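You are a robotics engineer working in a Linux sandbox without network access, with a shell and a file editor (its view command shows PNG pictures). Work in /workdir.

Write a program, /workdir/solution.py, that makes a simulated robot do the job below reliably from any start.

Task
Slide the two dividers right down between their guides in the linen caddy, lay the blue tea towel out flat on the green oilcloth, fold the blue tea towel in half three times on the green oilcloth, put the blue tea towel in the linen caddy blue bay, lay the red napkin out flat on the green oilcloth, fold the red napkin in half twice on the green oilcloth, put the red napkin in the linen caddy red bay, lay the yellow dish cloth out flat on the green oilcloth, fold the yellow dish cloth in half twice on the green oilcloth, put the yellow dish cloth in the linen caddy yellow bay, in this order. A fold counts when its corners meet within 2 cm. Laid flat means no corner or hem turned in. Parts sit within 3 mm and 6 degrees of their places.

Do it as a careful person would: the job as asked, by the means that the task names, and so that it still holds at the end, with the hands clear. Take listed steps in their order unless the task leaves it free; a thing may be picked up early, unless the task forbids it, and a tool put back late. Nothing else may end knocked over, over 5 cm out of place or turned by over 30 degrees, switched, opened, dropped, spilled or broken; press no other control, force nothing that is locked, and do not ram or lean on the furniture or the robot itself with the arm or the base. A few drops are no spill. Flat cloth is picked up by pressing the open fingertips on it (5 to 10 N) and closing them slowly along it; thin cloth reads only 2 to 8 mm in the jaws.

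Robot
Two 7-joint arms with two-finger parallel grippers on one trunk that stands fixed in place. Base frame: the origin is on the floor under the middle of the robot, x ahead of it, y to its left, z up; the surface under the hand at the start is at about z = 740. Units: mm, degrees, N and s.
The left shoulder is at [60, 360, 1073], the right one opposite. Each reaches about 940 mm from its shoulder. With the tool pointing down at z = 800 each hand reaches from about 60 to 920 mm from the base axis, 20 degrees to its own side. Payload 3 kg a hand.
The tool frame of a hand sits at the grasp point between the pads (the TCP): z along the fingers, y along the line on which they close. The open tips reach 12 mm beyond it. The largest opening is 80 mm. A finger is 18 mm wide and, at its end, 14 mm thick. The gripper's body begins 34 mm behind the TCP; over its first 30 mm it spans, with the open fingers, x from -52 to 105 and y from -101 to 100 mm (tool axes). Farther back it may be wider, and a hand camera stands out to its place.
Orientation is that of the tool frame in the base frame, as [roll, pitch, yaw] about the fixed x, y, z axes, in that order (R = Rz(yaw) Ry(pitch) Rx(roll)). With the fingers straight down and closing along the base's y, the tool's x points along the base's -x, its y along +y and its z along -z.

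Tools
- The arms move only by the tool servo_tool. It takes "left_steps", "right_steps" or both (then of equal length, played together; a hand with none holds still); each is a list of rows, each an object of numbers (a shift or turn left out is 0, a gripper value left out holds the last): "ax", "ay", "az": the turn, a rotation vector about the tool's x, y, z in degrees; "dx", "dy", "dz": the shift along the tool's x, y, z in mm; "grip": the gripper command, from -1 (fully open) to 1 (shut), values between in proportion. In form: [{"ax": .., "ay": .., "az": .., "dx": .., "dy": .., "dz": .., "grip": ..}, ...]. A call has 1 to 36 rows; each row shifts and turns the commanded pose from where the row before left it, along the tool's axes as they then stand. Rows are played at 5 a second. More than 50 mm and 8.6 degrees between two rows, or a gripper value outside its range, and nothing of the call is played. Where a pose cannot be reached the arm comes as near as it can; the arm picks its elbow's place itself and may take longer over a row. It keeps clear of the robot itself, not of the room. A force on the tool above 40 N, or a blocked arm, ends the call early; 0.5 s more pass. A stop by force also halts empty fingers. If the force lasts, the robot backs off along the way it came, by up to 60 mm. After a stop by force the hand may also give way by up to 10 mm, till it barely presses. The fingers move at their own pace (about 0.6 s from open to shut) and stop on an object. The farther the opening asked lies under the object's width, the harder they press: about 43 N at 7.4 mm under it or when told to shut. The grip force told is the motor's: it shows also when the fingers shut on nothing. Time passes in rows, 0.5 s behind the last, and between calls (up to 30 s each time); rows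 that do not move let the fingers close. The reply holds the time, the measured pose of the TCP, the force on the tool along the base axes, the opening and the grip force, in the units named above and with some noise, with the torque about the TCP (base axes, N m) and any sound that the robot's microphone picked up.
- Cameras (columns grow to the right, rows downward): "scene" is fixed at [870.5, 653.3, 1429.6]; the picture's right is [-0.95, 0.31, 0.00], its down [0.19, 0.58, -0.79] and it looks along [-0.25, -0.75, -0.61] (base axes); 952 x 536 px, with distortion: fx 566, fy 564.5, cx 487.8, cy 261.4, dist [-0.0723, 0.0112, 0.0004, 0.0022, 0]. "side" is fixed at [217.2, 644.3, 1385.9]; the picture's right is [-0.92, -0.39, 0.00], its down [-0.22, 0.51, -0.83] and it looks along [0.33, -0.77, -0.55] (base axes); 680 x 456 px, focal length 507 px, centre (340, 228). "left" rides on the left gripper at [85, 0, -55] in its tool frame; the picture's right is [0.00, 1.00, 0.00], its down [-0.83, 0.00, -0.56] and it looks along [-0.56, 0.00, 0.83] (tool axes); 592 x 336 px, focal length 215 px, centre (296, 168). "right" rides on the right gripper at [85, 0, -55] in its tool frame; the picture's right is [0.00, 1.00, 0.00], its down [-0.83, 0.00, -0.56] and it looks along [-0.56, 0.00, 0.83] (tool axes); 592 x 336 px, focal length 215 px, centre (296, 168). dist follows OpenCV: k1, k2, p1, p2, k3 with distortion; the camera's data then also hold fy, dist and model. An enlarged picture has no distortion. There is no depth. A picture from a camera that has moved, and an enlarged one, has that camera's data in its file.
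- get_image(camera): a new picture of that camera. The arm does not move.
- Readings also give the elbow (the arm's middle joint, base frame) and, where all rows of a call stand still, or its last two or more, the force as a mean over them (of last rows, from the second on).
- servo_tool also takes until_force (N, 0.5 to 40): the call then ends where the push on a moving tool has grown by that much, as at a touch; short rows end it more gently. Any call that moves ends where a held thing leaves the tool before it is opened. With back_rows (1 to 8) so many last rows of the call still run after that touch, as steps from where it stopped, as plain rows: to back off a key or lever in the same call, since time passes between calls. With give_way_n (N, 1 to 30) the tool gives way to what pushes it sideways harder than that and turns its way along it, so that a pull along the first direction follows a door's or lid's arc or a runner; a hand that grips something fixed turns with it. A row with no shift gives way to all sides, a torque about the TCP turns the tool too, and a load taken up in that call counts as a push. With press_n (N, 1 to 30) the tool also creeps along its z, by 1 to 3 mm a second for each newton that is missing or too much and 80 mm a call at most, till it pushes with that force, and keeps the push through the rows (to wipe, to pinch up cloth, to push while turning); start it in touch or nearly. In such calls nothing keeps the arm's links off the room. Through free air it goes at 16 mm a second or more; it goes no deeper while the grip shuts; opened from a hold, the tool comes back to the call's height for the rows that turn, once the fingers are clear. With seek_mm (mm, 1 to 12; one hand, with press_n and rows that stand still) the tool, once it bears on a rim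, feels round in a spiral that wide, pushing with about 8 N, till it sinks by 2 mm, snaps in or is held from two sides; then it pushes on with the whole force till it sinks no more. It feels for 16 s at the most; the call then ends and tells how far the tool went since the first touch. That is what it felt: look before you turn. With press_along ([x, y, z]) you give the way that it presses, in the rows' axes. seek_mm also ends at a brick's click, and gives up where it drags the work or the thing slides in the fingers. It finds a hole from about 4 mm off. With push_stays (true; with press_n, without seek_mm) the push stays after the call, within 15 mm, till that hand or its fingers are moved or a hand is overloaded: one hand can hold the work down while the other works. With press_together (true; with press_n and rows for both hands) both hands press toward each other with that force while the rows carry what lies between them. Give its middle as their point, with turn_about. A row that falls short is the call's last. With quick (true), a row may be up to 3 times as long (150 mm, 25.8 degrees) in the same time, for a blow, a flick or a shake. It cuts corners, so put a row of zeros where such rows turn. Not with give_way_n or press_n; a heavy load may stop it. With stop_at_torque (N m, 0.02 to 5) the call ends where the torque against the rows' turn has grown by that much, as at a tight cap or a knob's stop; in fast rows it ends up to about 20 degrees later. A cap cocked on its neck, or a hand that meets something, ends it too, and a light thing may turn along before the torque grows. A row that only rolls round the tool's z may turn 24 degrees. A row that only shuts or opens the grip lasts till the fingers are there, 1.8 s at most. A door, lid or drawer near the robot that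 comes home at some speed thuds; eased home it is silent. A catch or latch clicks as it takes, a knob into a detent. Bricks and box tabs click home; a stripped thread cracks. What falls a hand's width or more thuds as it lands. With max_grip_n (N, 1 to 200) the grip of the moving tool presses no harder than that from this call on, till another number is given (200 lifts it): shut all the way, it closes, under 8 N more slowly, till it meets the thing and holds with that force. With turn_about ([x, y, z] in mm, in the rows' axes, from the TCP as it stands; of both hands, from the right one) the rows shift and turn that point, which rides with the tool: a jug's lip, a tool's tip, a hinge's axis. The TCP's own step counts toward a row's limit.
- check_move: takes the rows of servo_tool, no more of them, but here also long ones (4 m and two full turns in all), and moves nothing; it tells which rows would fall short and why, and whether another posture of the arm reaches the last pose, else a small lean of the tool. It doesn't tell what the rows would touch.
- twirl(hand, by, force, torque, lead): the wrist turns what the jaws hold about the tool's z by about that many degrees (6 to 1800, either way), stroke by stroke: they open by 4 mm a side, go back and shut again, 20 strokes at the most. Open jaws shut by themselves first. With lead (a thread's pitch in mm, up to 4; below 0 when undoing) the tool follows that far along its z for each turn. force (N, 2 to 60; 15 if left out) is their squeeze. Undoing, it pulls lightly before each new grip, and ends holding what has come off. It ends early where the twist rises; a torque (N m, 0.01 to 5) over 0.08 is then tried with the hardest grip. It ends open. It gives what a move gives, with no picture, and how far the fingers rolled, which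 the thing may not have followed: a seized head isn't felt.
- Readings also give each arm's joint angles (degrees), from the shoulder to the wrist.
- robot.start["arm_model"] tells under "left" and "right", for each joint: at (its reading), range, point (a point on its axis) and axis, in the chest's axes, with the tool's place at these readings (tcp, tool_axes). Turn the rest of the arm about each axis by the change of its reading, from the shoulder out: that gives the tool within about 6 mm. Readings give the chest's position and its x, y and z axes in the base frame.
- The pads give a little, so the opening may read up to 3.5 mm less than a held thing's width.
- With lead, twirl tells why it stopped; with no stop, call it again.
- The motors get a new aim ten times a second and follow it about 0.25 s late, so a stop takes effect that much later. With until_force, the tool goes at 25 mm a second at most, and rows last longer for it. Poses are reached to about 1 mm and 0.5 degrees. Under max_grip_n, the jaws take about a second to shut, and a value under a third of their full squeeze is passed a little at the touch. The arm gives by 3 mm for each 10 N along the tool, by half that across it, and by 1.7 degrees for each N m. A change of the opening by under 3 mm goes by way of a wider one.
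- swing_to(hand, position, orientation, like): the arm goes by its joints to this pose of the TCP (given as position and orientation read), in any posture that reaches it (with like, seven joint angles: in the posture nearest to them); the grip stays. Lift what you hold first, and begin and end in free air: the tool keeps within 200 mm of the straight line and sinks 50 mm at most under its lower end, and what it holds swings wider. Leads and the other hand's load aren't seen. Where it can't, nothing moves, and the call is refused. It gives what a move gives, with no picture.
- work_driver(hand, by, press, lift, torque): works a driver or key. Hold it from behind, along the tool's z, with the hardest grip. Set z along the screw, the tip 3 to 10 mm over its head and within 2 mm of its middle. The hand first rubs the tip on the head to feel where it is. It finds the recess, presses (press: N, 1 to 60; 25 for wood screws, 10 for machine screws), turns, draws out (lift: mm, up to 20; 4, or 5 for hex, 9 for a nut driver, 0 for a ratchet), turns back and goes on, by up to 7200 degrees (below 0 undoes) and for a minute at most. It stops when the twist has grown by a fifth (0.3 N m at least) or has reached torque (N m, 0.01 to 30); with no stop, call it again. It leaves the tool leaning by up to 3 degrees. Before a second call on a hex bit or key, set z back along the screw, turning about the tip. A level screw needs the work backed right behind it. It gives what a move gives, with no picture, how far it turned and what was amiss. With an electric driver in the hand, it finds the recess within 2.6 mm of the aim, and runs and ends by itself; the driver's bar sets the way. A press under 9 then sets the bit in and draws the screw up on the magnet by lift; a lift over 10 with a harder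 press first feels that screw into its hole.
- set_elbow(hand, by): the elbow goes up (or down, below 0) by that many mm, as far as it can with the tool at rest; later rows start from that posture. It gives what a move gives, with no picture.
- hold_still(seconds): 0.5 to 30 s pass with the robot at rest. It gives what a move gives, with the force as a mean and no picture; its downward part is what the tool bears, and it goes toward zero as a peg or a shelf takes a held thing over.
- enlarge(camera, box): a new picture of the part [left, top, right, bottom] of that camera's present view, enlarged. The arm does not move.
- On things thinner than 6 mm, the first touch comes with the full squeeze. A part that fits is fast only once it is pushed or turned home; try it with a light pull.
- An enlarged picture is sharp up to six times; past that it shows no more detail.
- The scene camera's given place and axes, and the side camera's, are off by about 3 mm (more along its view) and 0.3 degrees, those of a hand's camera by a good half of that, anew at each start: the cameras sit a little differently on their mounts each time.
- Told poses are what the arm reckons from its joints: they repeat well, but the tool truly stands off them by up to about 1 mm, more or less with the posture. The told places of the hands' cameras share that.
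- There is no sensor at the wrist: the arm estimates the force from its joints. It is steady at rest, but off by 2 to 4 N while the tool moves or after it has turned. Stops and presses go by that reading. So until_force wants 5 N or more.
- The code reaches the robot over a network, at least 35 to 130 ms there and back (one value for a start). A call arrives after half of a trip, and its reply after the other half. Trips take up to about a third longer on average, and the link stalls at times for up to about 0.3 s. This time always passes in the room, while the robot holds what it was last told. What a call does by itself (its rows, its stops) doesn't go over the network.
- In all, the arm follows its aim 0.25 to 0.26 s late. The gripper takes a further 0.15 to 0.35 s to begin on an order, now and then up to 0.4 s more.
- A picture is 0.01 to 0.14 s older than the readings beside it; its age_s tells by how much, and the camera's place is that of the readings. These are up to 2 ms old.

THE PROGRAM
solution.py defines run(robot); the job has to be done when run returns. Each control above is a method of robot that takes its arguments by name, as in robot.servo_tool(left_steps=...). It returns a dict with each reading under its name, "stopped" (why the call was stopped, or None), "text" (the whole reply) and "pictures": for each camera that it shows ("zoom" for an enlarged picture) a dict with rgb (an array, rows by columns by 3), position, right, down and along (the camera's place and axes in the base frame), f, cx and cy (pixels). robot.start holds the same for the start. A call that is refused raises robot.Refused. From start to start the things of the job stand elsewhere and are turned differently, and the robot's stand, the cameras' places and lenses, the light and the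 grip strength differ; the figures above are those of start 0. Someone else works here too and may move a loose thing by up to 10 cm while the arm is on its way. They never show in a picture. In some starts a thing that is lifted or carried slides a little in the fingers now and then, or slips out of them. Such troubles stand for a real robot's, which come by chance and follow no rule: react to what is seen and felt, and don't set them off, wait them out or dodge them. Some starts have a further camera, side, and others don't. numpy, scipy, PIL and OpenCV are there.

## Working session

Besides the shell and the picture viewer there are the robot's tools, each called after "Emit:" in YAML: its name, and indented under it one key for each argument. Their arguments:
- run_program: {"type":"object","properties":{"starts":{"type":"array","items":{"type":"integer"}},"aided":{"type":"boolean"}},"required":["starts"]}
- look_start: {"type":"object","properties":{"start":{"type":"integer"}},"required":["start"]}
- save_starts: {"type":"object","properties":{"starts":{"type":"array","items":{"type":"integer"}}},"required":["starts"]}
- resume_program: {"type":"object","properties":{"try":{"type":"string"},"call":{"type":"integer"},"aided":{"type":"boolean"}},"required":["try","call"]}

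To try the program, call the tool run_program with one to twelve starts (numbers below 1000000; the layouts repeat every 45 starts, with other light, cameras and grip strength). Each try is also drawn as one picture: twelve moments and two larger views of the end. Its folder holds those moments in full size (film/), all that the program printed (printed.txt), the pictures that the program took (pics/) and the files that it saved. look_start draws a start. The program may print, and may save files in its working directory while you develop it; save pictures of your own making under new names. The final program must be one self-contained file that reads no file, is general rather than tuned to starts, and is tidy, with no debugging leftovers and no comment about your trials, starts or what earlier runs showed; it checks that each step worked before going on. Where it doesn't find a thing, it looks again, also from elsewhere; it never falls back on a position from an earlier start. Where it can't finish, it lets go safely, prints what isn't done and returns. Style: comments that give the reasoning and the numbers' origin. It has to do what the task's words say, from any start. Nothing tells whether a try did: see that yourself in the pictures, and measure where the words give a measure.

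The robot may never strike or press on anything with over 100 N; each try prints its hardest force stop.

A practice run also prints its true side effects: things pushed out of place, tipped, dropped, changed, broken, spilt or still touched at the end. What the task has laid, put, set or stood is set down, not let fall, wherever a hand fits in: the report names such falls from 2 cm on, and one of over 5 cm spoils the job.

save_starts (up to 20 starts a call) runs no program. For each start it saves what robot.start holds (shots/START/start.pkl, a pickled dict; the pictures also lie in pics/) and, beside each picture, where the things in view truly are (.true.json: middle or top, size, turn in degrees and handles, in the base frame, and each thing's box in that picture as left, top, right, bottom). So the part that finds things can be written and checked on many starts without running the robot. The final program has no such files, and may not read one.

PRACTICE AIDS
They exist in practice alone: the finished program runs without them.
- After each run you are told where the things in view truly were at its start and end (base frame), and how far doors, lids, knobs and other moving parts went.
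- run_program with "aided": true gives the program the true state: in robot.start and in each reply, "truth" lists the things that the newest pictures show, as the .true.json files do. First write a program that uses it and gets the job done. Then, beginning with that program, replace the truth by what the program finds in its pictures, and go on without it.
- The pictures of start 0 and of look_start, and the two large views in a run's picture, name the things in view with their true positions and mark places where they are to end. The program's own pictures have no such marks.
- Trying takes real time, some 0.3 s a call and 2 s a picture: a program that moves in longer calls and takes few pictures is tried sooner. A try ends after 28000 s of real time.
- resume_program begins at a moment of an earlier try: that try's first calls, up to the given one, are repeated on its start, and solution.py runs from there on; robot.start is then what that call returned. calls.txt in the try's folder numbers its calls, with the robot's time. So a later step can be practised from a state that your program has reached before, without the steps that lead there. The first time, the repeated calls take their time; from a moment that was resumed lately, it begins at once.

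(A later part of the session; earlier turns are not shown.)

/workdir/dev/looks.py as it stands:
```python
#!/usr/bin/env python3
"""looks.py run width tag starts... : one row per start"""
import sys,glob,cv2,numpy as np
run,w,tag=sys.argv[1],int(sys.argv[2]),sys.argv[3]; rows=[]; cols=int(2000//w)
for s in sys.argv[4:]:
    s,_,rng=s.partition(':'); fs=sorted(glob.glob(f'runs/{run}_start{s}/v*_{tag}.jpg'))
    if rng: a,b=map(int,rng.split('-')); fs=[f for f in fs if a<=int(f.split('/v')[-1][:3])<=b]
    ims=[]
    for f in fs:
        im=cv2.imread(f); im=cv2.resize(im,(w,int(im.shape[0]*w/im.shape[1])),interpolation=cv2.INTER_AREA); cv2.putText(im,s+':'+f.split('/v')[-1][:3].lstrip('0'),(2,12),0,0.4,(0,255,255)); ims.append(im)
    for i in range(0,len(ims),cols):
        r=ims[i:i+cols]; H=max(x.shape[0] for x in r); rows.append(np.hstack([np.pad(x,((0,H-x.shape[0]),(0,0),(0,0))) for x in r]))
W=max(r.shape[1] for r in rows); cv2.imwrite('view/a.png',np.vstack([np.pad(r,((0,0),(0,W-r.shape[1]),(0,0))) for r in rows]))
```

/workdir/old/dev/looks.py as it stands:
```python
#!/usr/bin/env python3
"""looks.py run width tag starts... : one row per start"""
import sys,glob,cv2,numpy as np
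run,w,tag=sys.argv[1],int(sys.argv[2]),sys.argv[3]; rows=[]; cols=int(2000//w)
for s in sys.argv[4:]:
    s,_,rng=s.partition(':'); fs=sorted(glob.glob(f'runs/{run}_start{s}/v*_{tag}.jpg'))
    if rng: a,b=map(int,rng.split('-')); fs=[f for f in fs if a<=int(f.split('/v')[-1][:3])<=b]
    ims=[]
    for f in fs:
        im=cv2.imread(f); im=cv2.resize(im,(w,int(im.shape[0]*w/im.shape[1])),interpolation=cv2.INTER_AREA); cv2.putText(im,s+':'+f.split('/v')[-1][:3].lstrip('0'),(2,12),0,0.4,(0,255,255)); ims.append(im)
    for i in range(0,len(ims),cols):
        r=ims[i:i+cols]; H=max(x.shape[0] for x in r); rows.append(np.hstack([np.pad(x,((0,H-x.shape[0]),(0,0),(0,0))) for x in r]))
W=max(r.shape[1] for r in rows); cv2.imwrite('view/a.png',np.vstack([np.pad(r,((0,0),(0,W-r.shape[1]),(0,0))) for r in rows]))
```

```bash
cd /workdir && ls old/* && diff old/ctx7/60_spread.py src/60_spread.py | head -120; diff old/ctx7/55_pinch.py src/55_pinch.py | head -120; python3 dev/looks.py 051 250 look 3:60-200 >/dev/null; ls runs/051_start3 | grep look.jpg | tr '\n' ' '
```

```text
old/ctx4:
src
x_fold.py

old/ctx5:
10_head.py
20_arms.py
30_vision.py
40_shape.py
50_bench.py
55_pinch.py
60_spread.py
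65_fold.py
dbg.py
e17.py
e18.py

old/ctx6:
10_head.py
20_arms.py
30_vision.py
40_shape.py
50_bench.py
55_pinch.py
60_spread.py
65_fold.py

old/ctx7:
10_head.py
20_arms.py
30_vision.py
40_shape.py
50_bench.py
55_pinch.py
60_spread.py
65_fold.py

old/ctx8:
10_head.py
20_arms.py
30_vision.py
40_shape.py
50_bench.py
52_caddy.py
55_pinch.py
60_spread.py
65_fold.py

old/dev:
base0.py
bx.sh
col.py
col2.py
col3.py
dbg.py
e1.py
e10.py
e11.py
e12.py
e13.py
e2.py
e3.py
e4.py
e5.py
e6.py
e7.py
e8.py
e9.py
fake.py
looks.py
mk.py
mont.py
ortho.py
ov.py
show.sh
x_common.py
x_div.py
x_fold.py
x_see.py

old/src:
10_head.py
20_arms.py
30_vision.py
40_shape.py
16,17c16,17
<     def release(self, grasps, jaws, scooped):
<         self.arms.move(each(self.arms.stances(grasps), lambda stance: stance.level(TOUCH + 12)), speed=80)
---
>     def release(self, grasps, jaws, scooped, draw=10.0):
>         self.arms.move(each(self.arms.stances(grasps), lambda stance: skimming(stance, 0, 9)), speed=80)
21c21
<             self.undo(grasps, jaws)
---
>             self.undo(grasps, jaws, draw)
45c45,47
<         jaws = self.pinch({hand: grasp})
---
>         self.trail(cloth, hand, grasp, self.pinch({hand: grasp}))
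> 
>     def trail(self, cloth, hand, grasp, jaws):
54c56
<         self.release({hand: grasp}, jaws, D.scoop)
---
>         self.release({hand: grasp}, jaws, False)
133c135
<         width = dist(*[stance.xy for stance in self.arms.stances().values()]) - 5
---
>         width = dist(*[stance.xy for stance in self.arms.stances().values()]) - 3
135c137,141
<         top = TOUCH + length + 15
---
>         top, skim = TOUCH + length + 15, TOUCH + 48
> 
>         def placed(x, z):
>             return self.leaning_back(lambda back: self.abreast(yaws, x, z, width, -back), 0)
> 
138,139c144,145
<             last = middle[0] + min(half[0] - 43 - taken, (length - taken) / 2 + 5)
<             legs = self.over_edge(lambda x, z, back: self.abreast(yaws, x, z, width, -back), top + 20, TOUCH + 36, min(length, 270), 0)
---
>             last = middle[0] + min(half[0] - 60 - taken, (length - taken) / 2 - 12)
>             legs = self.over_edge(lambda x, z, back: self.abreast(yaws, x, z, width, -back), top + 20, skim, min(length, 250), 0)
141c147
<             self.arms.follow(self.arms.route(legs[1:] + [(self.abreast(yaws, last, TOUCH + 22, width), 150)]))
---
>             self.arms.follow(self.arms.route(legs[1:] + [(placed(last, skim), 150)]))
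144c150
<             last = max(middle[0] - 15 - (length + taken) / 2 + taken, middle[0] - half[0] + taken + 25)
---
>             last = max(middle[0] - (length - taken) / 2, middle[0] - half[0] + taken + 40)
147,148c153,158
<             self.arms.trace(lambda share: self.leaning_back(lambda back: self.abreast(
<                 yaws, first + (last - first) * share, np.interp(share, (0, 0.22, 1), (top, top - 42, TOUCH + 22)), width, -back), 0), 1.8)
---
>             self.arms.trace(lambda share: placed(first + (last - first) * share,
>                                                  np.interp(share, (0, 0.22, 1), (top, top - 42, skim))), 1.8)
>         # Between the hands the held hem hangs about 35 mm. They come down backward, which lays it
>         # outward, and then draw out the slack that this has left behind them.
>         back = -20 if turn_over else opt('back', 5, 20, 35)
>         self.arms.glide(placed(last - way * back, TOUCH + 9), 0.8)
151c161
<         self.release(grasps, jaws, turn_over or max(hold.tail for hold in pair.holds) < 0)
---
>         self.release(grasps, jaws, turn_over or max(hold.tail for hold in pair.holds) < 0, back + 28)
156,157d165
<         """One finger pins the cloth at the stroke's start. The other, which a lean of 3.5 degrees
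<         keeps just clear of it, opens outward and lays down what stands up or is turned in."""
164,170c172
<                 inner = inner_way(grasp.stance, grasp.sense)
<                 shut = skimming(Stance(at(start + 14 * inner, TOUCH), grasp.stance.yaw, grasp.stance.lean - 3.5 * inner), 0, LAYER)
<                 over = {hand: eased_reach(hand, shut.level(self.bench.CRUISE - 30)), OTHER[hand]: self.bench.aside(OTHER[hand])}
<                 self.arms.follow(self.arms.route([(over, 550), ({hand: shut.moved(UP * 25)}, 300), ({hand: shut.moved(UP * 3)}, 100)]), 0)
<                 self.bear_down([hand], 0, 6)
<                 self.work_jaws({hand: grasp.sense}, 0, np.r_[np.linspace(0, jaws, int(jaws / 7) + 2)[1:], jaws, jaws])
<                 self.arms.move({hand: eased_reach(hand, self.arms.stance(hand).moved(UP * 60))}, speed=250)
---
>                 self.stroke(hand, start, grasp.stance, grasp.sense, jaws)
208c210
<                 holds.append(Hold(point, -normal, 0, TAIL, D.jaws))
---
>                 holds.append(Hold(point, -normal, 0, TAIL, JAWS))
218c220
<         brushed, relaid, best_share, stuck = 0, 0, 0.0, 0
---
>         brushed, relaid, best_share, stuck, shoves = 0, 0, 0.0, 0, 0
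225a228,230
>                 if shoves < 5 and self.make_room(cloth, sight):
>                     shoves += 1
>                     continue
280a286,310
> 
>     def rescue(self, cloth):
>         """Takes a cloth that has fallen into the caddy back to the oilcloth: by a part that shows in
>         another bay, else from its own. The fingers keep clear of the dividers and walls."""
>         for shift in (0, 40, -40, 0, 20):
>             sight = self.bench.look(cloth)
>             if sight and sight.area > 0.07 * cloth.length * cloth.width and sight.room(sight.ring.mean(0)) > 40:
>                 return
>             try:
>                 self.arms.move({"left": self.bench.aside("left")})
>                 grid, mask = self.bench.astray_in_caddy(cloth)
>                 depth = ndimage.distance_transform_edt(mask)
>                 depth *= np.any([in_bay(bay, grid.xy, vec(-18, -42)) for bay in self.bench.bays.values()], axis=0)
>                 place = (grid.xy[np.unravel_index(depth.argmax(), depth.shape)] if depth.max() > 12
>                          else self.bench.bays[cloth.colour].centre + (0, shift))
>                 stance = eased_reach("right", Stance(at(place, FLOOR + 12)))
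>                 self.arms.move({"right": eased_reach("right", stance.moved(UP * 110))}, {"right": stance.moved(UP * 55)}, gap=66)
>                 self.arms.feel("right", stance, 10)
>                 self.arms.grip(["right"], [50, 35, 20, 0, 0])
>                 say('rescue', place, depth.max(), self.arms.stance('right').spot, self.arms.gap('right'))   #DBG
>                 if self.holding("right"):
>                     self.trail(cloth, "right", Grasp(stance, 66, 1, 0), JAWS)
>             except Trouble as trouble:
>                 say('RESCUE', trouble)                                                      #DBG
>                 self.let_go()
46,58c46,56
<     def bear_down(self, hands, gap, press):
<         """Lowers the hands till they push so hard, and leaves their aim there. The tool's own press
<         mode trips the force limit when the forearm stands upright, as it does near the robot."""
<         for _ in range(8):
<             forces = {hand: self.arms.force(hand)[2] for hand in hands}
<             lacking = {hand: 0.0 if abs(press - force) < 0.25 * press else press - force for hand, force in forces.items()}
<             if not any(lacking.values()):
<                 break
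<             # Before the touch a step may be longer: it then adds 17 N at the most.
<             drops = {hand: 5.0 if forces[hand] < 2.5 else GIVE * lacking[hand] for hand in hands}
<             self.arms.play({hand: [self.arms.stance(hand).moved(-UP * drop)] * 2 for hand, drop in drops.items()}, gap)
<             say('  step', drops, [f'z{self.arms.stance(h).spot[2] - 752:.1f} f{self.arms.force(h)}' for h in hands])   #DBG
<         say('bear', _, [f'z{self.arms.stance(h).spot[2] - 752:.1f} f{self.arms.force(h)[2]}' for h in hands])   #DBG
---
>     def bear_down(self, touching, gap, press):
>         """Presses at these stances, and leaves the hands' aim there. The arms give like springs,
>         so their lag behind the aim tells the force; the joints' own estimate of it, and with that
>         the tool's press mode, is erratic where a forearm stands upright."""
>         aims = each(touching, lambda stance: stance.moved(-UP * GIVE * press))
>         stopped = self.arms.play({hand: [aim] * 2 for hand, aim in aims.items()}, gap)
>         now = self.arms.stances(aims)
>         lacking = {hand: GIVE * press - (0.0 if stopped else now[hand].spot[2] - aims[hand].spot[2]) for hand in aims}
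>         say('bear', [f'z{now[h].spot[2] - 752:.1f} lack{lacking[h]:.1f} f{self.arms.force(h)[2]}' for h in aims])   #DBG
>         if max(map(abs, lacking.values())) > 0.3 * GIVE * press:
>             self.arms.play({hand: [now[hand].moved(-UP * lacking[hand])] for hand in aims}, gap)
66,70c64,65
<         stopped = self.arms.play({hand: [now[hand].moved(inner_way(now[hand], sense) * shift) for shift in shifts]
<                                   for hand, sense in senses.items()}, gaps)
<         say('  jaws', [f'z{self.arms.stance(h).spot[2] - 752:.1f} f{self.arms.force(h)}' for h in senses])   #DBG
<         if stopped:
<             raise Trouble(stopped)
---
>         return self.arms.play({hand: [now[hand].moved(inner_way(now[hand], sense) * shift) for shift in shifts]
>                                for hand, sense in senses.items()}, gaps)
74,83c69,91
<         self.bear_down(grasps, jaws, press)
<         self.work_jaws(each(grasps, lambda grasp: grasp.sense), jaws,
<                        jaws * vec(0.92, 0.84, 0.76, 0.68, 0.59, 0.5, 0.39, 0.25, 0, 0))
<         say('pinch', jaws, [f"{h[0]} z{self.arms.stance(h).spot[2] - 752:.1f} g{self.arms.gap(h)}" for h in grasps])   #DBG
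< 
<     def undo(self, grasps, jaws):
<         """Presses, opens, which draws the loops out flat, and rises."""
<         self.bear_down(grasps, 0, 12)
<         self.work_jaws(each(grasps, lambda grasp: grasp.sense), 3, np.interp(range(9), (-1, 6), (3, jaws)), 10)
<         self.arms.move(each(self.arms.stances(grasps), lambda stance: stance.moved(UP * 25)), speed=120)
---
>         self.bear_down(each(grasps, lambda grasp: grasp.stance), jaws, press)
>         stopped = self.work_jaws(each(grasps, lambda grasp: grasp.sense), jaws,
>                                  jaws * vec(0.92, 0.84, 0.76, 0.68, 0.59, 0.5, 0.39, 0.25, 0, 0))
>         if stopped:
>             self.arms.grip(grasps, [0, 0])
>         say('pinch', jaws, [f"{h[0]} z{self.arms.stance(h).spot[2] - 752:.1f} g{self.arms.gap(h)} f{self.arms.force(h)[2]}" for h in grasps])   #DBG
> 
>     def undo(self, grasps, jaws, draw=10.0):
>         """Eases the jaws, presses and opens them, which draws the loops out flat, and rises."""
>         self.bear_down(each(self.arms.stances(grasps), lambda stance: skimming(stance, 8, LAYER)), 8, 9)
>         self.work_jaws(each(grasps, lambda grasp: grasp.sense), 8, np.interp(range(7 + int(draw / 10)), (-1, 5), (8, jaws)), draw)
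>         self.arms.move(each(self.arms.stances(grasps), lambda stance: stance.moved(UP * 25)), speed=120, gap=jaws)
> 
>     def stroke(self, hand, start, stance, sense, reach, thickness=LAYER):
>         """One finger pins the cloth behind `start`. The other, which a lean of 3.5 degrees keeps just
>         clear of it, opens outward by `reach` and lays down what stands up or is turned in."""
>         inner = inner_way(stance, sense)
>         shut = skimming(Stance(at(start + 14 * inner, TOUCH), stance.yaw, stance.lean - 3.5 * inner), 0, thickness)
>         over = {hand: eased_reach(hand, shut.level(self.bench.CRUISE - 30)), OTHER[hand]: self.bench.aside(OTHER[hand])}
>         self.arms.follow(self.arms.route([(over, 550), ({hand: shut.moved(UP * 25)}, 300), ({hand: shut.moved(UP * 3)}, 100)]), 0)
>         self.bear_down({hand: shut}, 0, 6)
>         self.work_jaws({hand: sense}, 0, np.r_[np.linspace(0, reach, int(reach / 7) + 2)[1:], reach, reach])
>         self.arms.move({hand: eased_reach(hand, self.arms.stance(hand).moved(UP * 60))}, speed=250)
86c94,111
<         return 0.9 < self.arms.gap(hand) < 25
---
>         return self.arms.loaded(hand) and self.arms.gap(hand) < 40
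> 
>     def make_room(self, cloth, sight):
>         """If another cloth reaches into the room that this one and the fingers need, the shut left
>         fingers press on its tip and slide it off to the left. Tells whether that was needed."""
>         limit = self.bench.middle[1] + cloth.length / 2 + 26
>         others = sight.others[(sight.others[:, 1] < limit) & (np.abs(sight.others[:, 0] - self.bench.middle[0]) < self.bench.half[0] - 20)]
>         if len(others) < 60:
>             return False
>         tip = others[others[:, 1] < others[:, 1].min() + 24].mean(0)
>         tip = others[np.linalg.norm(others - tip, axis=1).argmin()]
>         stance = Stance(at(tip, TOUCH), -90)
>         dbg_draw({'left': stance}, 'shove')                                                 #DBG
>         self.arms.move({"left": stance.level(self.bench.CRUISE)}, {"left": stance.moved(UP * 25)}, gap=0)
>         self.arms.feel("left", stance.moved(-UP * 3), 5)
>         pressing = self.arms.stance("left").moved(-UP * 1.0)
>         self.arms.move({"left": pressing.moved(vec(0, limit + 45 - tip[1]))}, speed=120)
>         return True
v014_look.jpg v015_look.jpg v016_look.jpg v017_look.jpg v018_look.jpg v019_look.jpg v020_look.jpg v021_look.jpg v022_look.jpg v023_look.jpg v024_look.jpg v025_look.jpg v026_look.jpg v027_look.jpg v028_look.jpg v029_look.jpg v030_look.jpg v031_look.jpg v032_look.jpg v033_look.jpg v034_look.jpg v035_look.jpg v036_look.jpg v037_look.jpg v038_look.jpg v039_look.jpg v040_look.jpg v041_look.jpg v042_look.jpg v043_look.jpg v044_look.jpg v045_look.jpg v046_look.jpg v047_look.jpg v048_look.jpg v049_look.jpg v052_look.jpg v053_look.jpg v054_look.jpg v055_look.jpg v056_look.jpg v057_look.jpg Traceback (most recent call last):
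  File "/workdir/dev/looks.py", line 13, in <module>
    W=max(r.shape[1] for r in rows); cv2.imwrite('view/a.png',np.vstack([np.pad(r,((0,0),(0,W-r.shape[1]),(0,0))) for r in rows]))
ValueError: max() iterable argument is empty
```

```bash
cd /workdir && python3 dev/looks.py 051 250 look 3:45-57 9:48-58 && grep -n "look 4[5-9]\|look 5" runs/051_start3/log.txt | cut -c1-150
```

```text
110:[257 t=296 r=599] look 45 0.43 own [[593,20,741],[494,-113,741],[463,-195,741],[656,-93,742]] open 0.44 top 775.0
119:[281 t=336 r=717] look 46 0.61 own [[599,71,744],[530,-165,741],[694,-221,741],[681,31,741]] open 0.62 top 772.0
124:[298 t=363 r=795] look 47 0.76 own [[423,27,746],[421,-224,742],[614,-233,741],[615,21,743]] open 0.75 top 747.0
130:[317 t=392 r=874] look 48 0.87 own [[423,28,742],[418,-223,741],[602,-271,741],[669,-26,747]] open 0.87 top 757.0
135:[334 t=420 r=950] look 49 0.85 own [[485,36,743],[482,-219,741],[691,-226,743],[704,22,741]] open 0.87 top 760.0
140:[355 t=452 r=1009] look 52 0.94 own [[488,38,743],[483,-216,741],[725,-222,743],[724,21,746]] open 0.96 top 756.0
145:[372 t=480 r=1083] look 53 0.75 own [[424,24,746],[423,-228,743],[611,-232,742],[615,20,745]] open 0.75 top 747.0
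151:[391 t=510 r=1170] look 54 0.75 own [[414,20,748],[420,-231,743],[609,-232,742],[591,6,741]] open 0.76 top 748.0
156:[409 t=538 r=1247] look 55 0.75 own [[420,29,746],[422,-222,743],[611,-228,743],[596,11,741]] open 0.76 top 748.0
162:[428 t=567 r=1328] look 56 0.62 own [[419,28,745],[417,-224,742],[606,-191,742],[523,31,741]] open 0.63 top 764.0
167:[445 t=596 r=1433] look 57 0.69 own [[545,42,742],[546,-213,741],[710,-212,751],[701,35,745]] open 0.7 top 756.0
174:[464 t=626 r=1509] look 58 0.75 own [[422,25,745],[422,-228,743],[613,-231,741],[610,20,741]] open 0.75 top 750.0
```

View /workdir/view/a.png

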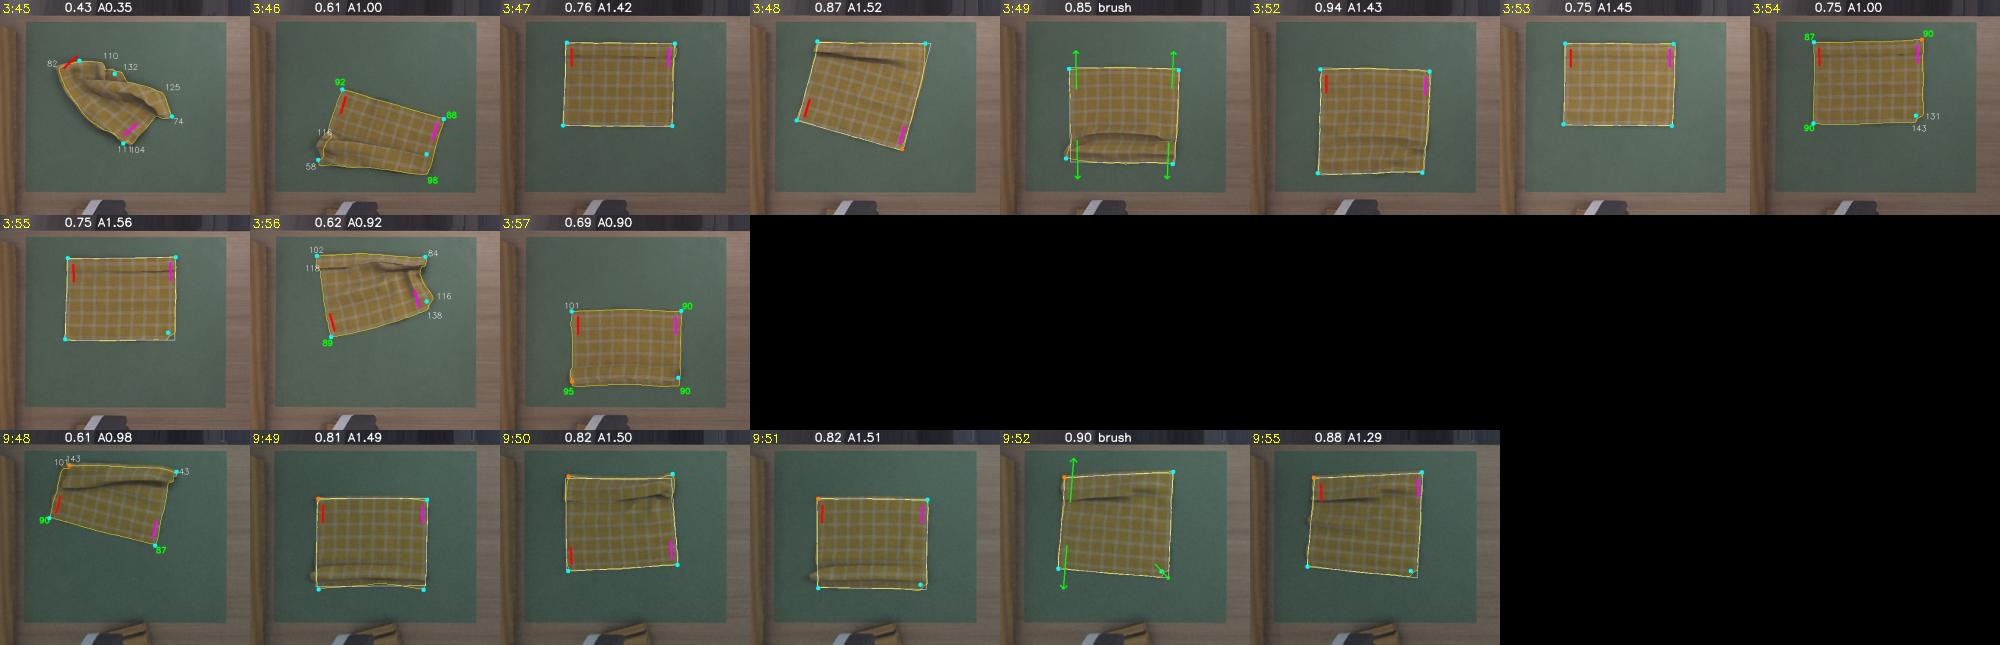

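```bash
cd /workdir && python3 dev/an34.py 034 | cut -c1-150; for s in 12 13 8; do grep -n "look" runs/051_start$s/log.txt | tail -15 | head -1 | cut -c1-50; done; python3 - <<'E'
import glob,subprocess
a=[]
for s in (12,13,8,29):
    f=sorted(glob.glob(f'runs/051_start{s}/v*_look.jpg'))[-12:]; n=lambda x:int(x.split('/v')[-1][:3]); a.append(f'{s}:{n(f[0])}-{n(f[-1])}')
subprocess.run(['python3','dev/looks.py','051','166','look']+a)
E
```

```text
0 b 24 d35 D+55 A-89 b91 A+100 FLAT168s |M1:2 |M2:35 |S:34
0 r s29 31 d32 D+41 A-84 A+100 b100 FLAT148s |M1:7 |M2:20 |S:30
0 y s25 10 d27 d54 A+99 FLAT86s |M1:4 |M2:38 |S:23
1 b 25 d33 A+61 A-83 D+91 A-100 b100 FLAT146s |M1:3 |M2:144 |X  came out uneven
1 r 27 28 d44 D-62 D+63 A-87 A+87 b86 A-89 b90 A+87 b86 |X not be laid flat F+88
1 y 25 23 d64 D+65 A-98 b98 FLAT96s |M1:8 |M2:46 |S:171
4 b 23 d29 D!14 d20 d23 d38 D!40 D+59 A!16 d23 d38 |X not be laid flat D-69
4 r 26 33 d39 D+59 A-96 FLAT96s |M1:26 |M2:44 |S:35
4 y s7 34 34 d59 A+93 b92 A-100 FLAT117s |M1:1 |M2:14 |S:30
7 b 26 d30 D+52 D-67 D+57 D-56 D+60 D-95 b95 A+99 b99 |X not be laid flat A-98
7 r 18 34 43 d30 D+40 A!41 A-48 D+47 A-48 D+42 A-92 b93 A!20 |X not be laid flat d33
7 y 10 36 35 d72 D+67 A-97 b98 FLAT106s |M1:4 |M2:39 |S:18
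8 b 25 d30 A+56 A-51 A+71 A-98 FLAT166s |M1:6 |M2:23 |S:37
8 r s29 34 d31 D!34 D!23 d37 A-59 A+89 A-94 b93 A+95 b94 |X not be laid flat A-89
8 y 30 30 d39 D+38 d42 A-46 D-46 D!46 A!22 d41 d63 A+56 |X not be laid flat A-95
9 b 28 D-54 A!54 A!54 A+90 A!91 A!91 A+96 b99 FLAT187s |M1:3 |M2:27 |X now measured one
9 r 29 35 d35 D-44 D!45 A!46 D!47 A!47 d34 D-56 A+87 b88 |X not be laid flat A-91
9 y 26 28 d31 D-63 D!63 A!62 A!62 A!61 d67 A!63 A!39 d33 |X not be laid flat d34
11 b 29 D-46 A!46 A+!50 A+46 D!46 d31 A+39 D-52 D+54 A-69 |X not be laid flat D+95
11 r 9 26 36 d27 d29 A+!30 d31 A-46 A+84 A-89 A+84 A-95 b95 |X not be laid flat A+82
11 y 24 10 d25 d40 A-47 A+48 D-49 A+94 b94 A-93 b91 A+80 |X not be laid flat A!76
12 b 21 d25 d36 D+51 A!30 D-69 A+89 b88 A+77 A-99 b98 FLAT251s |M1:12 |M2:120 |X  came out uneven
12 r 8 29 31 d29 D+39 A+45 A!14 d26 d41 A-!66 A+88 b87 A-96 |X not be laid flat b97
12 y 27 26 d42 D+48 D-44 D-49 D+84 b87 A-92 b92 A+92 b95 FLAT297s |M1:66 |M2:76
13 b 22 d30 D+83 A-98 b98 FLAT85s |M1:9 |M2:16 |S:26
13 r s27 31 d31 D-37 D+39 D+29 A+30 A+37 d36 A!36 D+37 A!34 |X not be laid flat D-46
13 y 31 17 d47 A+46 A!27 d27 d45 D+70 A-91 b91 A!23 d38 |X not be laid flat d51
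21 b 30 D-49 A!48 A-48 A+85 D!84 A!14 d23 d22 d22 d34 |X not be laid flat A!34
21 r 8 30 32 d44 A+79 A-88 b88 A+100 FLAT155s |M1:1 |M2:11 |S:61
21 y s26 23 d40 D+46 A-97 b98 FLAT85s |M1:3 |M2:50 |S:86
26 b 23 d32 D+!52 A-87 A!15 d22 d32 D+41 D-35 A+57 A-85 |X not be laid flat b85
26 r 29 32 d28 D+43 D-45 A!45 A!45 D+46 d37 A!37 A!37 A!36 |X not be laid flat A!36
26 y 38 38 d71 A!70 A+90 b90 A!87 b90 A!86 A!84 A!85 A!79 |X not be laid flat A!78
30 b 27 d31 D+54 A!18 d29 D+49 A-57 A+!88 A-92 A+90 A-88 |X not be laid flat A+86
30 r 8 32 37 d31 D+49 A-95 b95 FLAT100s |M1:7 |M2:32 |S:42
30 y s26 8 d36 D-55 A+86 A-97 FLAT116s |M1:23 |M2:261 |S:175
102:[225 t=245 r=452] look 43 0.25 own [[774,267,7
112:[261 t=303 r=592] look 48 0.17 own [[857,346,7
95:[207 t=223 r=441] look 42 0.30 own [[843,338,74
```

View /workdir/view/a.png

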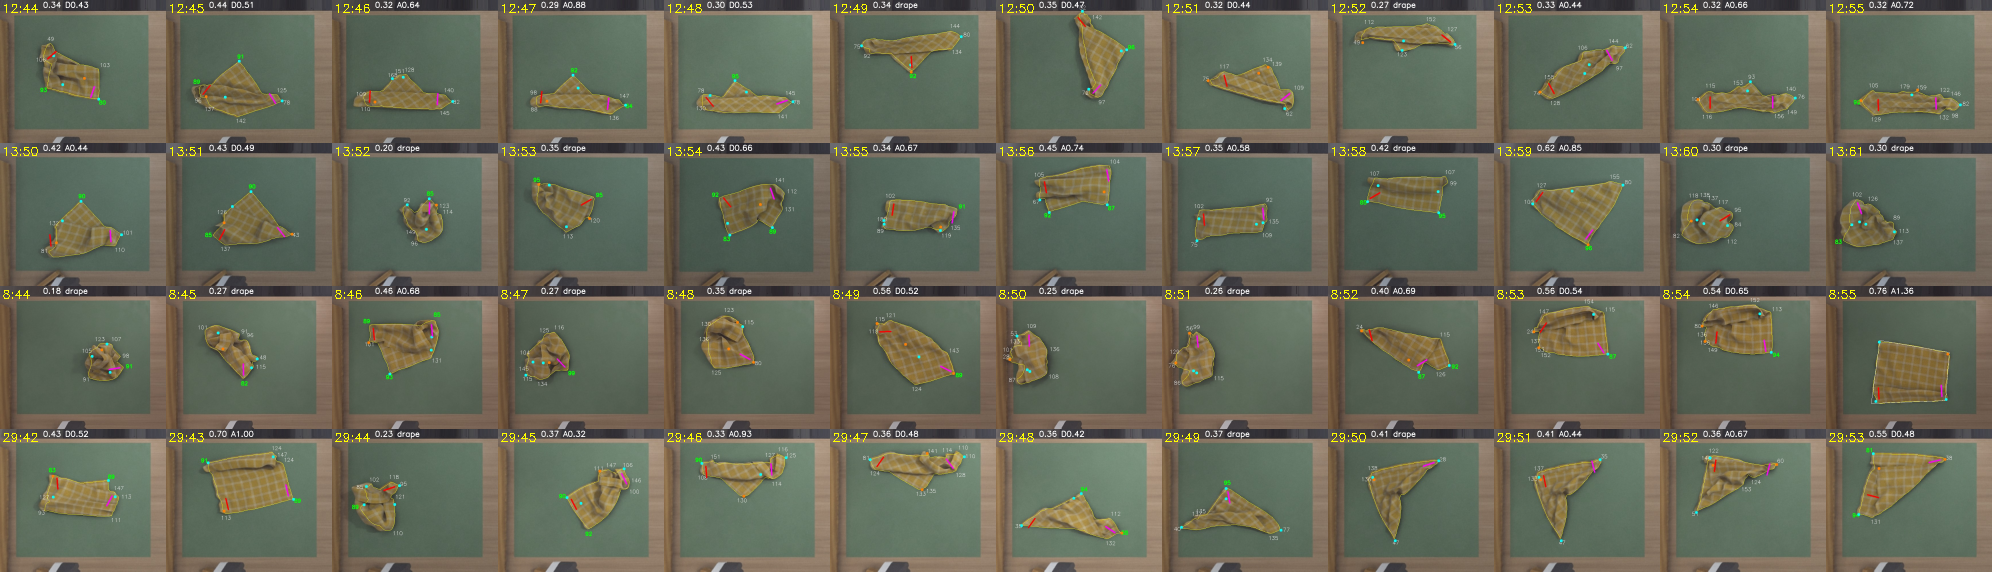

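```bash
cd /workdir && cat dev/e18.py; ls dev; grep -h -B2 "TROUBLE the cloth slipped" runs/051_*/log.txt | grep -v TROUBLE | grep -v '^--' | cut -c1-110 | sed 's/^\[[^]]*\] //' | paste - - | cut -c1-170; grep -c "cloth slipped" runs/051_*/log.txt; grep -c taut runs/051_*/log.txt | tr '\n' ' '
```

```text
def main(robot):
    b=Bench(robot); a=b.arms; sp=Spreader(b); fo=Folder(b); D.truth=robot.start.get('truth'); b.middle=vec(*O); b.half=vec(200,235); b.stand=b.middle+(300,-60); b.table_edge=b.middle[0]-215
    b.white={'left':vec(-0.22,-0.22),'right':vec(-0.27,-0.2)}
    C=b.middle+(83,-355); b.bays={'blue':Bay(C+(-178,0),vec(1,0),134),'yellow':Bay(C+(-18,0),vec(1,0),150),'red':Bay(C+(160,0),vec(1,0),170)}; D.scoop=0; D.jaws=44
    body(b,a,sp,fo)
def run(robot):
    try: main(robot)
    except Exception: say(traceback.format_exc())
O=(571,-90)
def one(b,fo,cloth,count,way,alone=False,turn=0,insets=(11,19)):
    s=b.look(cloth); F=Frame(s.ring); D.frame=F; before=own(cloth.name)
    fo.halve(cloth,F,count,[np.argmax(np.dot(F.normals,way))],(0,0) if alone else insets,alone,turn); o=dict(D.opt); t=b.look(cloth); dbg_fold(b,cloth,t,F,2**count,o,before,s.area); return t
an20.py
an21.py
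an22.py
an23.py
an24.py
an25.py
an34.py
an50.py
an51.py
base0.py
bx.sh
col.py
col2.py
col3.py
dbg.py
e1.py
e10.py
e11.py
e12.py
e13.py
e14.py
e15.py
e16.py
e17.py
e18.py
e19.py
e2.py
e20.py
e3.py
e4.py
e5.py
e6.py
e7.py
e8.py
e9.py
fake.py
looks.py
mk.py
mont.py
off1.py
ortho.py
ov.py
show.sh
undef.py
x_common.py
x_div.py
x_fold.py
x_see.py
STOP servo_tool row 7 (right hand): the held thing left the tool [588, 81, 1030] [11, 11, 18	taut [4.3, 0.0] 259
pinch 44.0 ['l z3.6 g4.1 f5.9', 'r z3.1 g3.5 f7.9']	taut [2.6, 2.3] 183
pinch 44.0 ['l z2.7 g4.3 f8.2', 'r z4.0 g4.6 f9.5']	taut [2.9, 3.2] 238
pinch 54.0 ['l z1.6 g4.3 f8.2', 'r z1.9 g3.8 f13.7']	taut [3.2, 2.9] 252
pinch 44.0 ['l z2.5 g3.4 f6.5', 'r z2.0 g2.3 f7.0']	taut [2.3, 2.3] 372
pinch 44.0 ['l z1.8 g2.3 f7.3', 'r z2.1 g3.8 f12.6']	taut [2.3, 3.0] 271
pinch 44.0 ['l z2.5 g2.7 f9.6', 'r z1.6 g2.3 f3.3']	taut [2.7, 2.3] 269
pinch 44.0 ['l z3.8 g2.6 f3.9', 'r z3.7 g3.5 f6.8']	taut [2.6, 2.9] 183
pinch 44.0 ['l z2.0 g3.4 f8.9', 'r z4.7 g2.9 f8.0']	taut [3.0, 2.9] 405
pinch 44.0 ['l z2.3 g2.9 f7.8', 'r z3.6 g2.9 f9.1']	taut [2.9, 2.9] 396
pinch 54.0 ['l z1.9 g3.8 f7.7']	taut [3.6, 3.0] 298
pinch 44.0 ['l z4.6 g6.5 f10.2', 'r z4.4 g2.7 f6.8']	taut [2.1, 2.5] 279
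pinch 44.0 ['l z2.8 g2.5 f8.4', 'r z3.5 g2.3 f11.5']	taut [2.5, 2.3] 285
pinch 44.0 ['l z2.2 g3.6 f8.2', 'r z2.7 g2.9 f9.5']	taut [2.9, 2.9] 227
pinch 54.0 ['r z1.8 g2.8 f6.4']	taut [2.8, 2.8] 213
pinch 44.0 ['l z2.7 g4.0 f12.4', 'r z3.9 g3.4 f11.0']	taut [2.4, 3.2] 250
pinch 44.0 ['l z1.4 g2.6 f6.5', 'r z4.2 g3.2 f8.5']	taut [0.2, 3.0] 312
runs/051_start0/log.txt:0
runs/051_start12/log.txt:0
runs/051_start13/log.txt:4
runs/051_start18/log.txt:0
runs/051_start19/log.txt:3
runs/051_start2/log.txt:1
runs/051_start29/log.txt:6
runs/051_start3/log.txt:0
runs/051_start36/log.txt:0
runs/051_start4/log.txt:0
runs/051_start8/log.txt:3
runs/051_start9/log.txt:0
runs/051_start0/log.txt:11 runs/051_start12/log.txt:10 runs/051_start13/log.txt:7 runs/051_start18/log.txt:5 runs/051_start19/log.txt:12 runs/051_start2/log.txt:8 runs/051_start29/log.txt:28 runs/051_start3/log.txt:10 runs/051_start36/log.txt:12 runs/051_start4/log.txt:4 runs/051_start8/log.txt:6 runs/051_start9/log.txt:11 
```

```bash
cd /workdir && grep -B3 -A2 "TROUBLE the cloth slipped" runs/051_start13/log.txt | cut -c1-130 | head -24; ls runs/051_start13 | grep -v "^v[0-9]\|^look"; sed -n '300,306p' runs/051_start13/calls.txt | cut -c1-300; grep -n "max_grip" src/*.py
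```

```text
[310 t=381 r=830] pinch 44.0 ['l z4.0 g4.3 f9.6', 'r z5.2 g4.1 f9.6']
[313 t=387 r=849] STOP servo_tool row 7 (right hand): the held thing left the tool [588, 81, 1030] [11, 11, 18, 111, -4, 58, -39] 
[313 t=387 r=849] taut [4.3, 0.0] 259
[313 t=387 r=849] TROUBLE the cloth slipped out
[319 t=395 r=873] look 52 0.20 own [[515,10,744],[537,35,774],[536,-67,745],[622,0,741]] open 0.22 top 806.0
[322 t=401 r=885] bear ['z5.8 lack-3.8 f16.8']
--
[354 t=450 r=1026] bear ['z3.1 lack-1.1 f8.8', 'z2.7 lack-0.7 f8.1']
[356 t=453 r=1039] pinch 44.0 ['l z3.6 g4.1 f5.9', 'r z3.1 g3.5 f7.9']
[359 t=459 r=1060] taut [2.6, 2.3] 183
[359 t=459 r=1060] TROUBLE the cloth slipped out
[362 t=464 r=1070] elbow left [15.8, 24.2, 2.8, 77.7, 6.1, 99.9, 18.9]
[364 t=464 r=1071] look 55 0.34 own [[591,-142,742],[604,-141,741],[626,56,741],[614,57,754]] open 0.35 top 781.0
--
[384 t=496 r=1157] bear ['z2.8 lack-0.8 f10.9', 'z3.6 lack-1.6 f15.5']
[386 t=499 r=1169] pinch 44.0 ['l z2.7 g4.3 f8.2', 'r z4.0 g4.6 f9.5']
[389 t=504 r=1187] taut [2.9, 3.2] 238
[389 t=504 r=1187] TROUBLE the cloth slipped out
[393 t=508 r=1195] look 57 0.35 own [[585,-201,743],[662,-208,741],[604,0,744],[599,23,741]] open 0.35 top 764.0
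[395 t=512 r=1202] bear ['z3.2 lack-1.2 f11.0', 'z4.3 lack-1.3 f12.2']
--
[438 t=581 r=1401] bear ['z1.5 lack0.5 f8.7', 'z1.4 lack0.6 f11.5']
[439 t=584 r=1412] pinch 54.0 ['l z1.6 g4.3 f8.2', 'r z1.9 g3.8 f13.7']
[442 t=589 r=1432] taut [3.2, 2.9] 252
calls.txt
film
film.png
log.txt
pics
printed.txt
rec.jsonl
solution.py
stray008.pkl
stray011.pkl
300 365.1 s servo_tool
301 366.0 s servo_tool
302 369.2 s servo_tool
303 371.8 s servo_tool
304 374.1 s servo_tool
305 374.2 s enlarge
306 374.3 s enlarge
```

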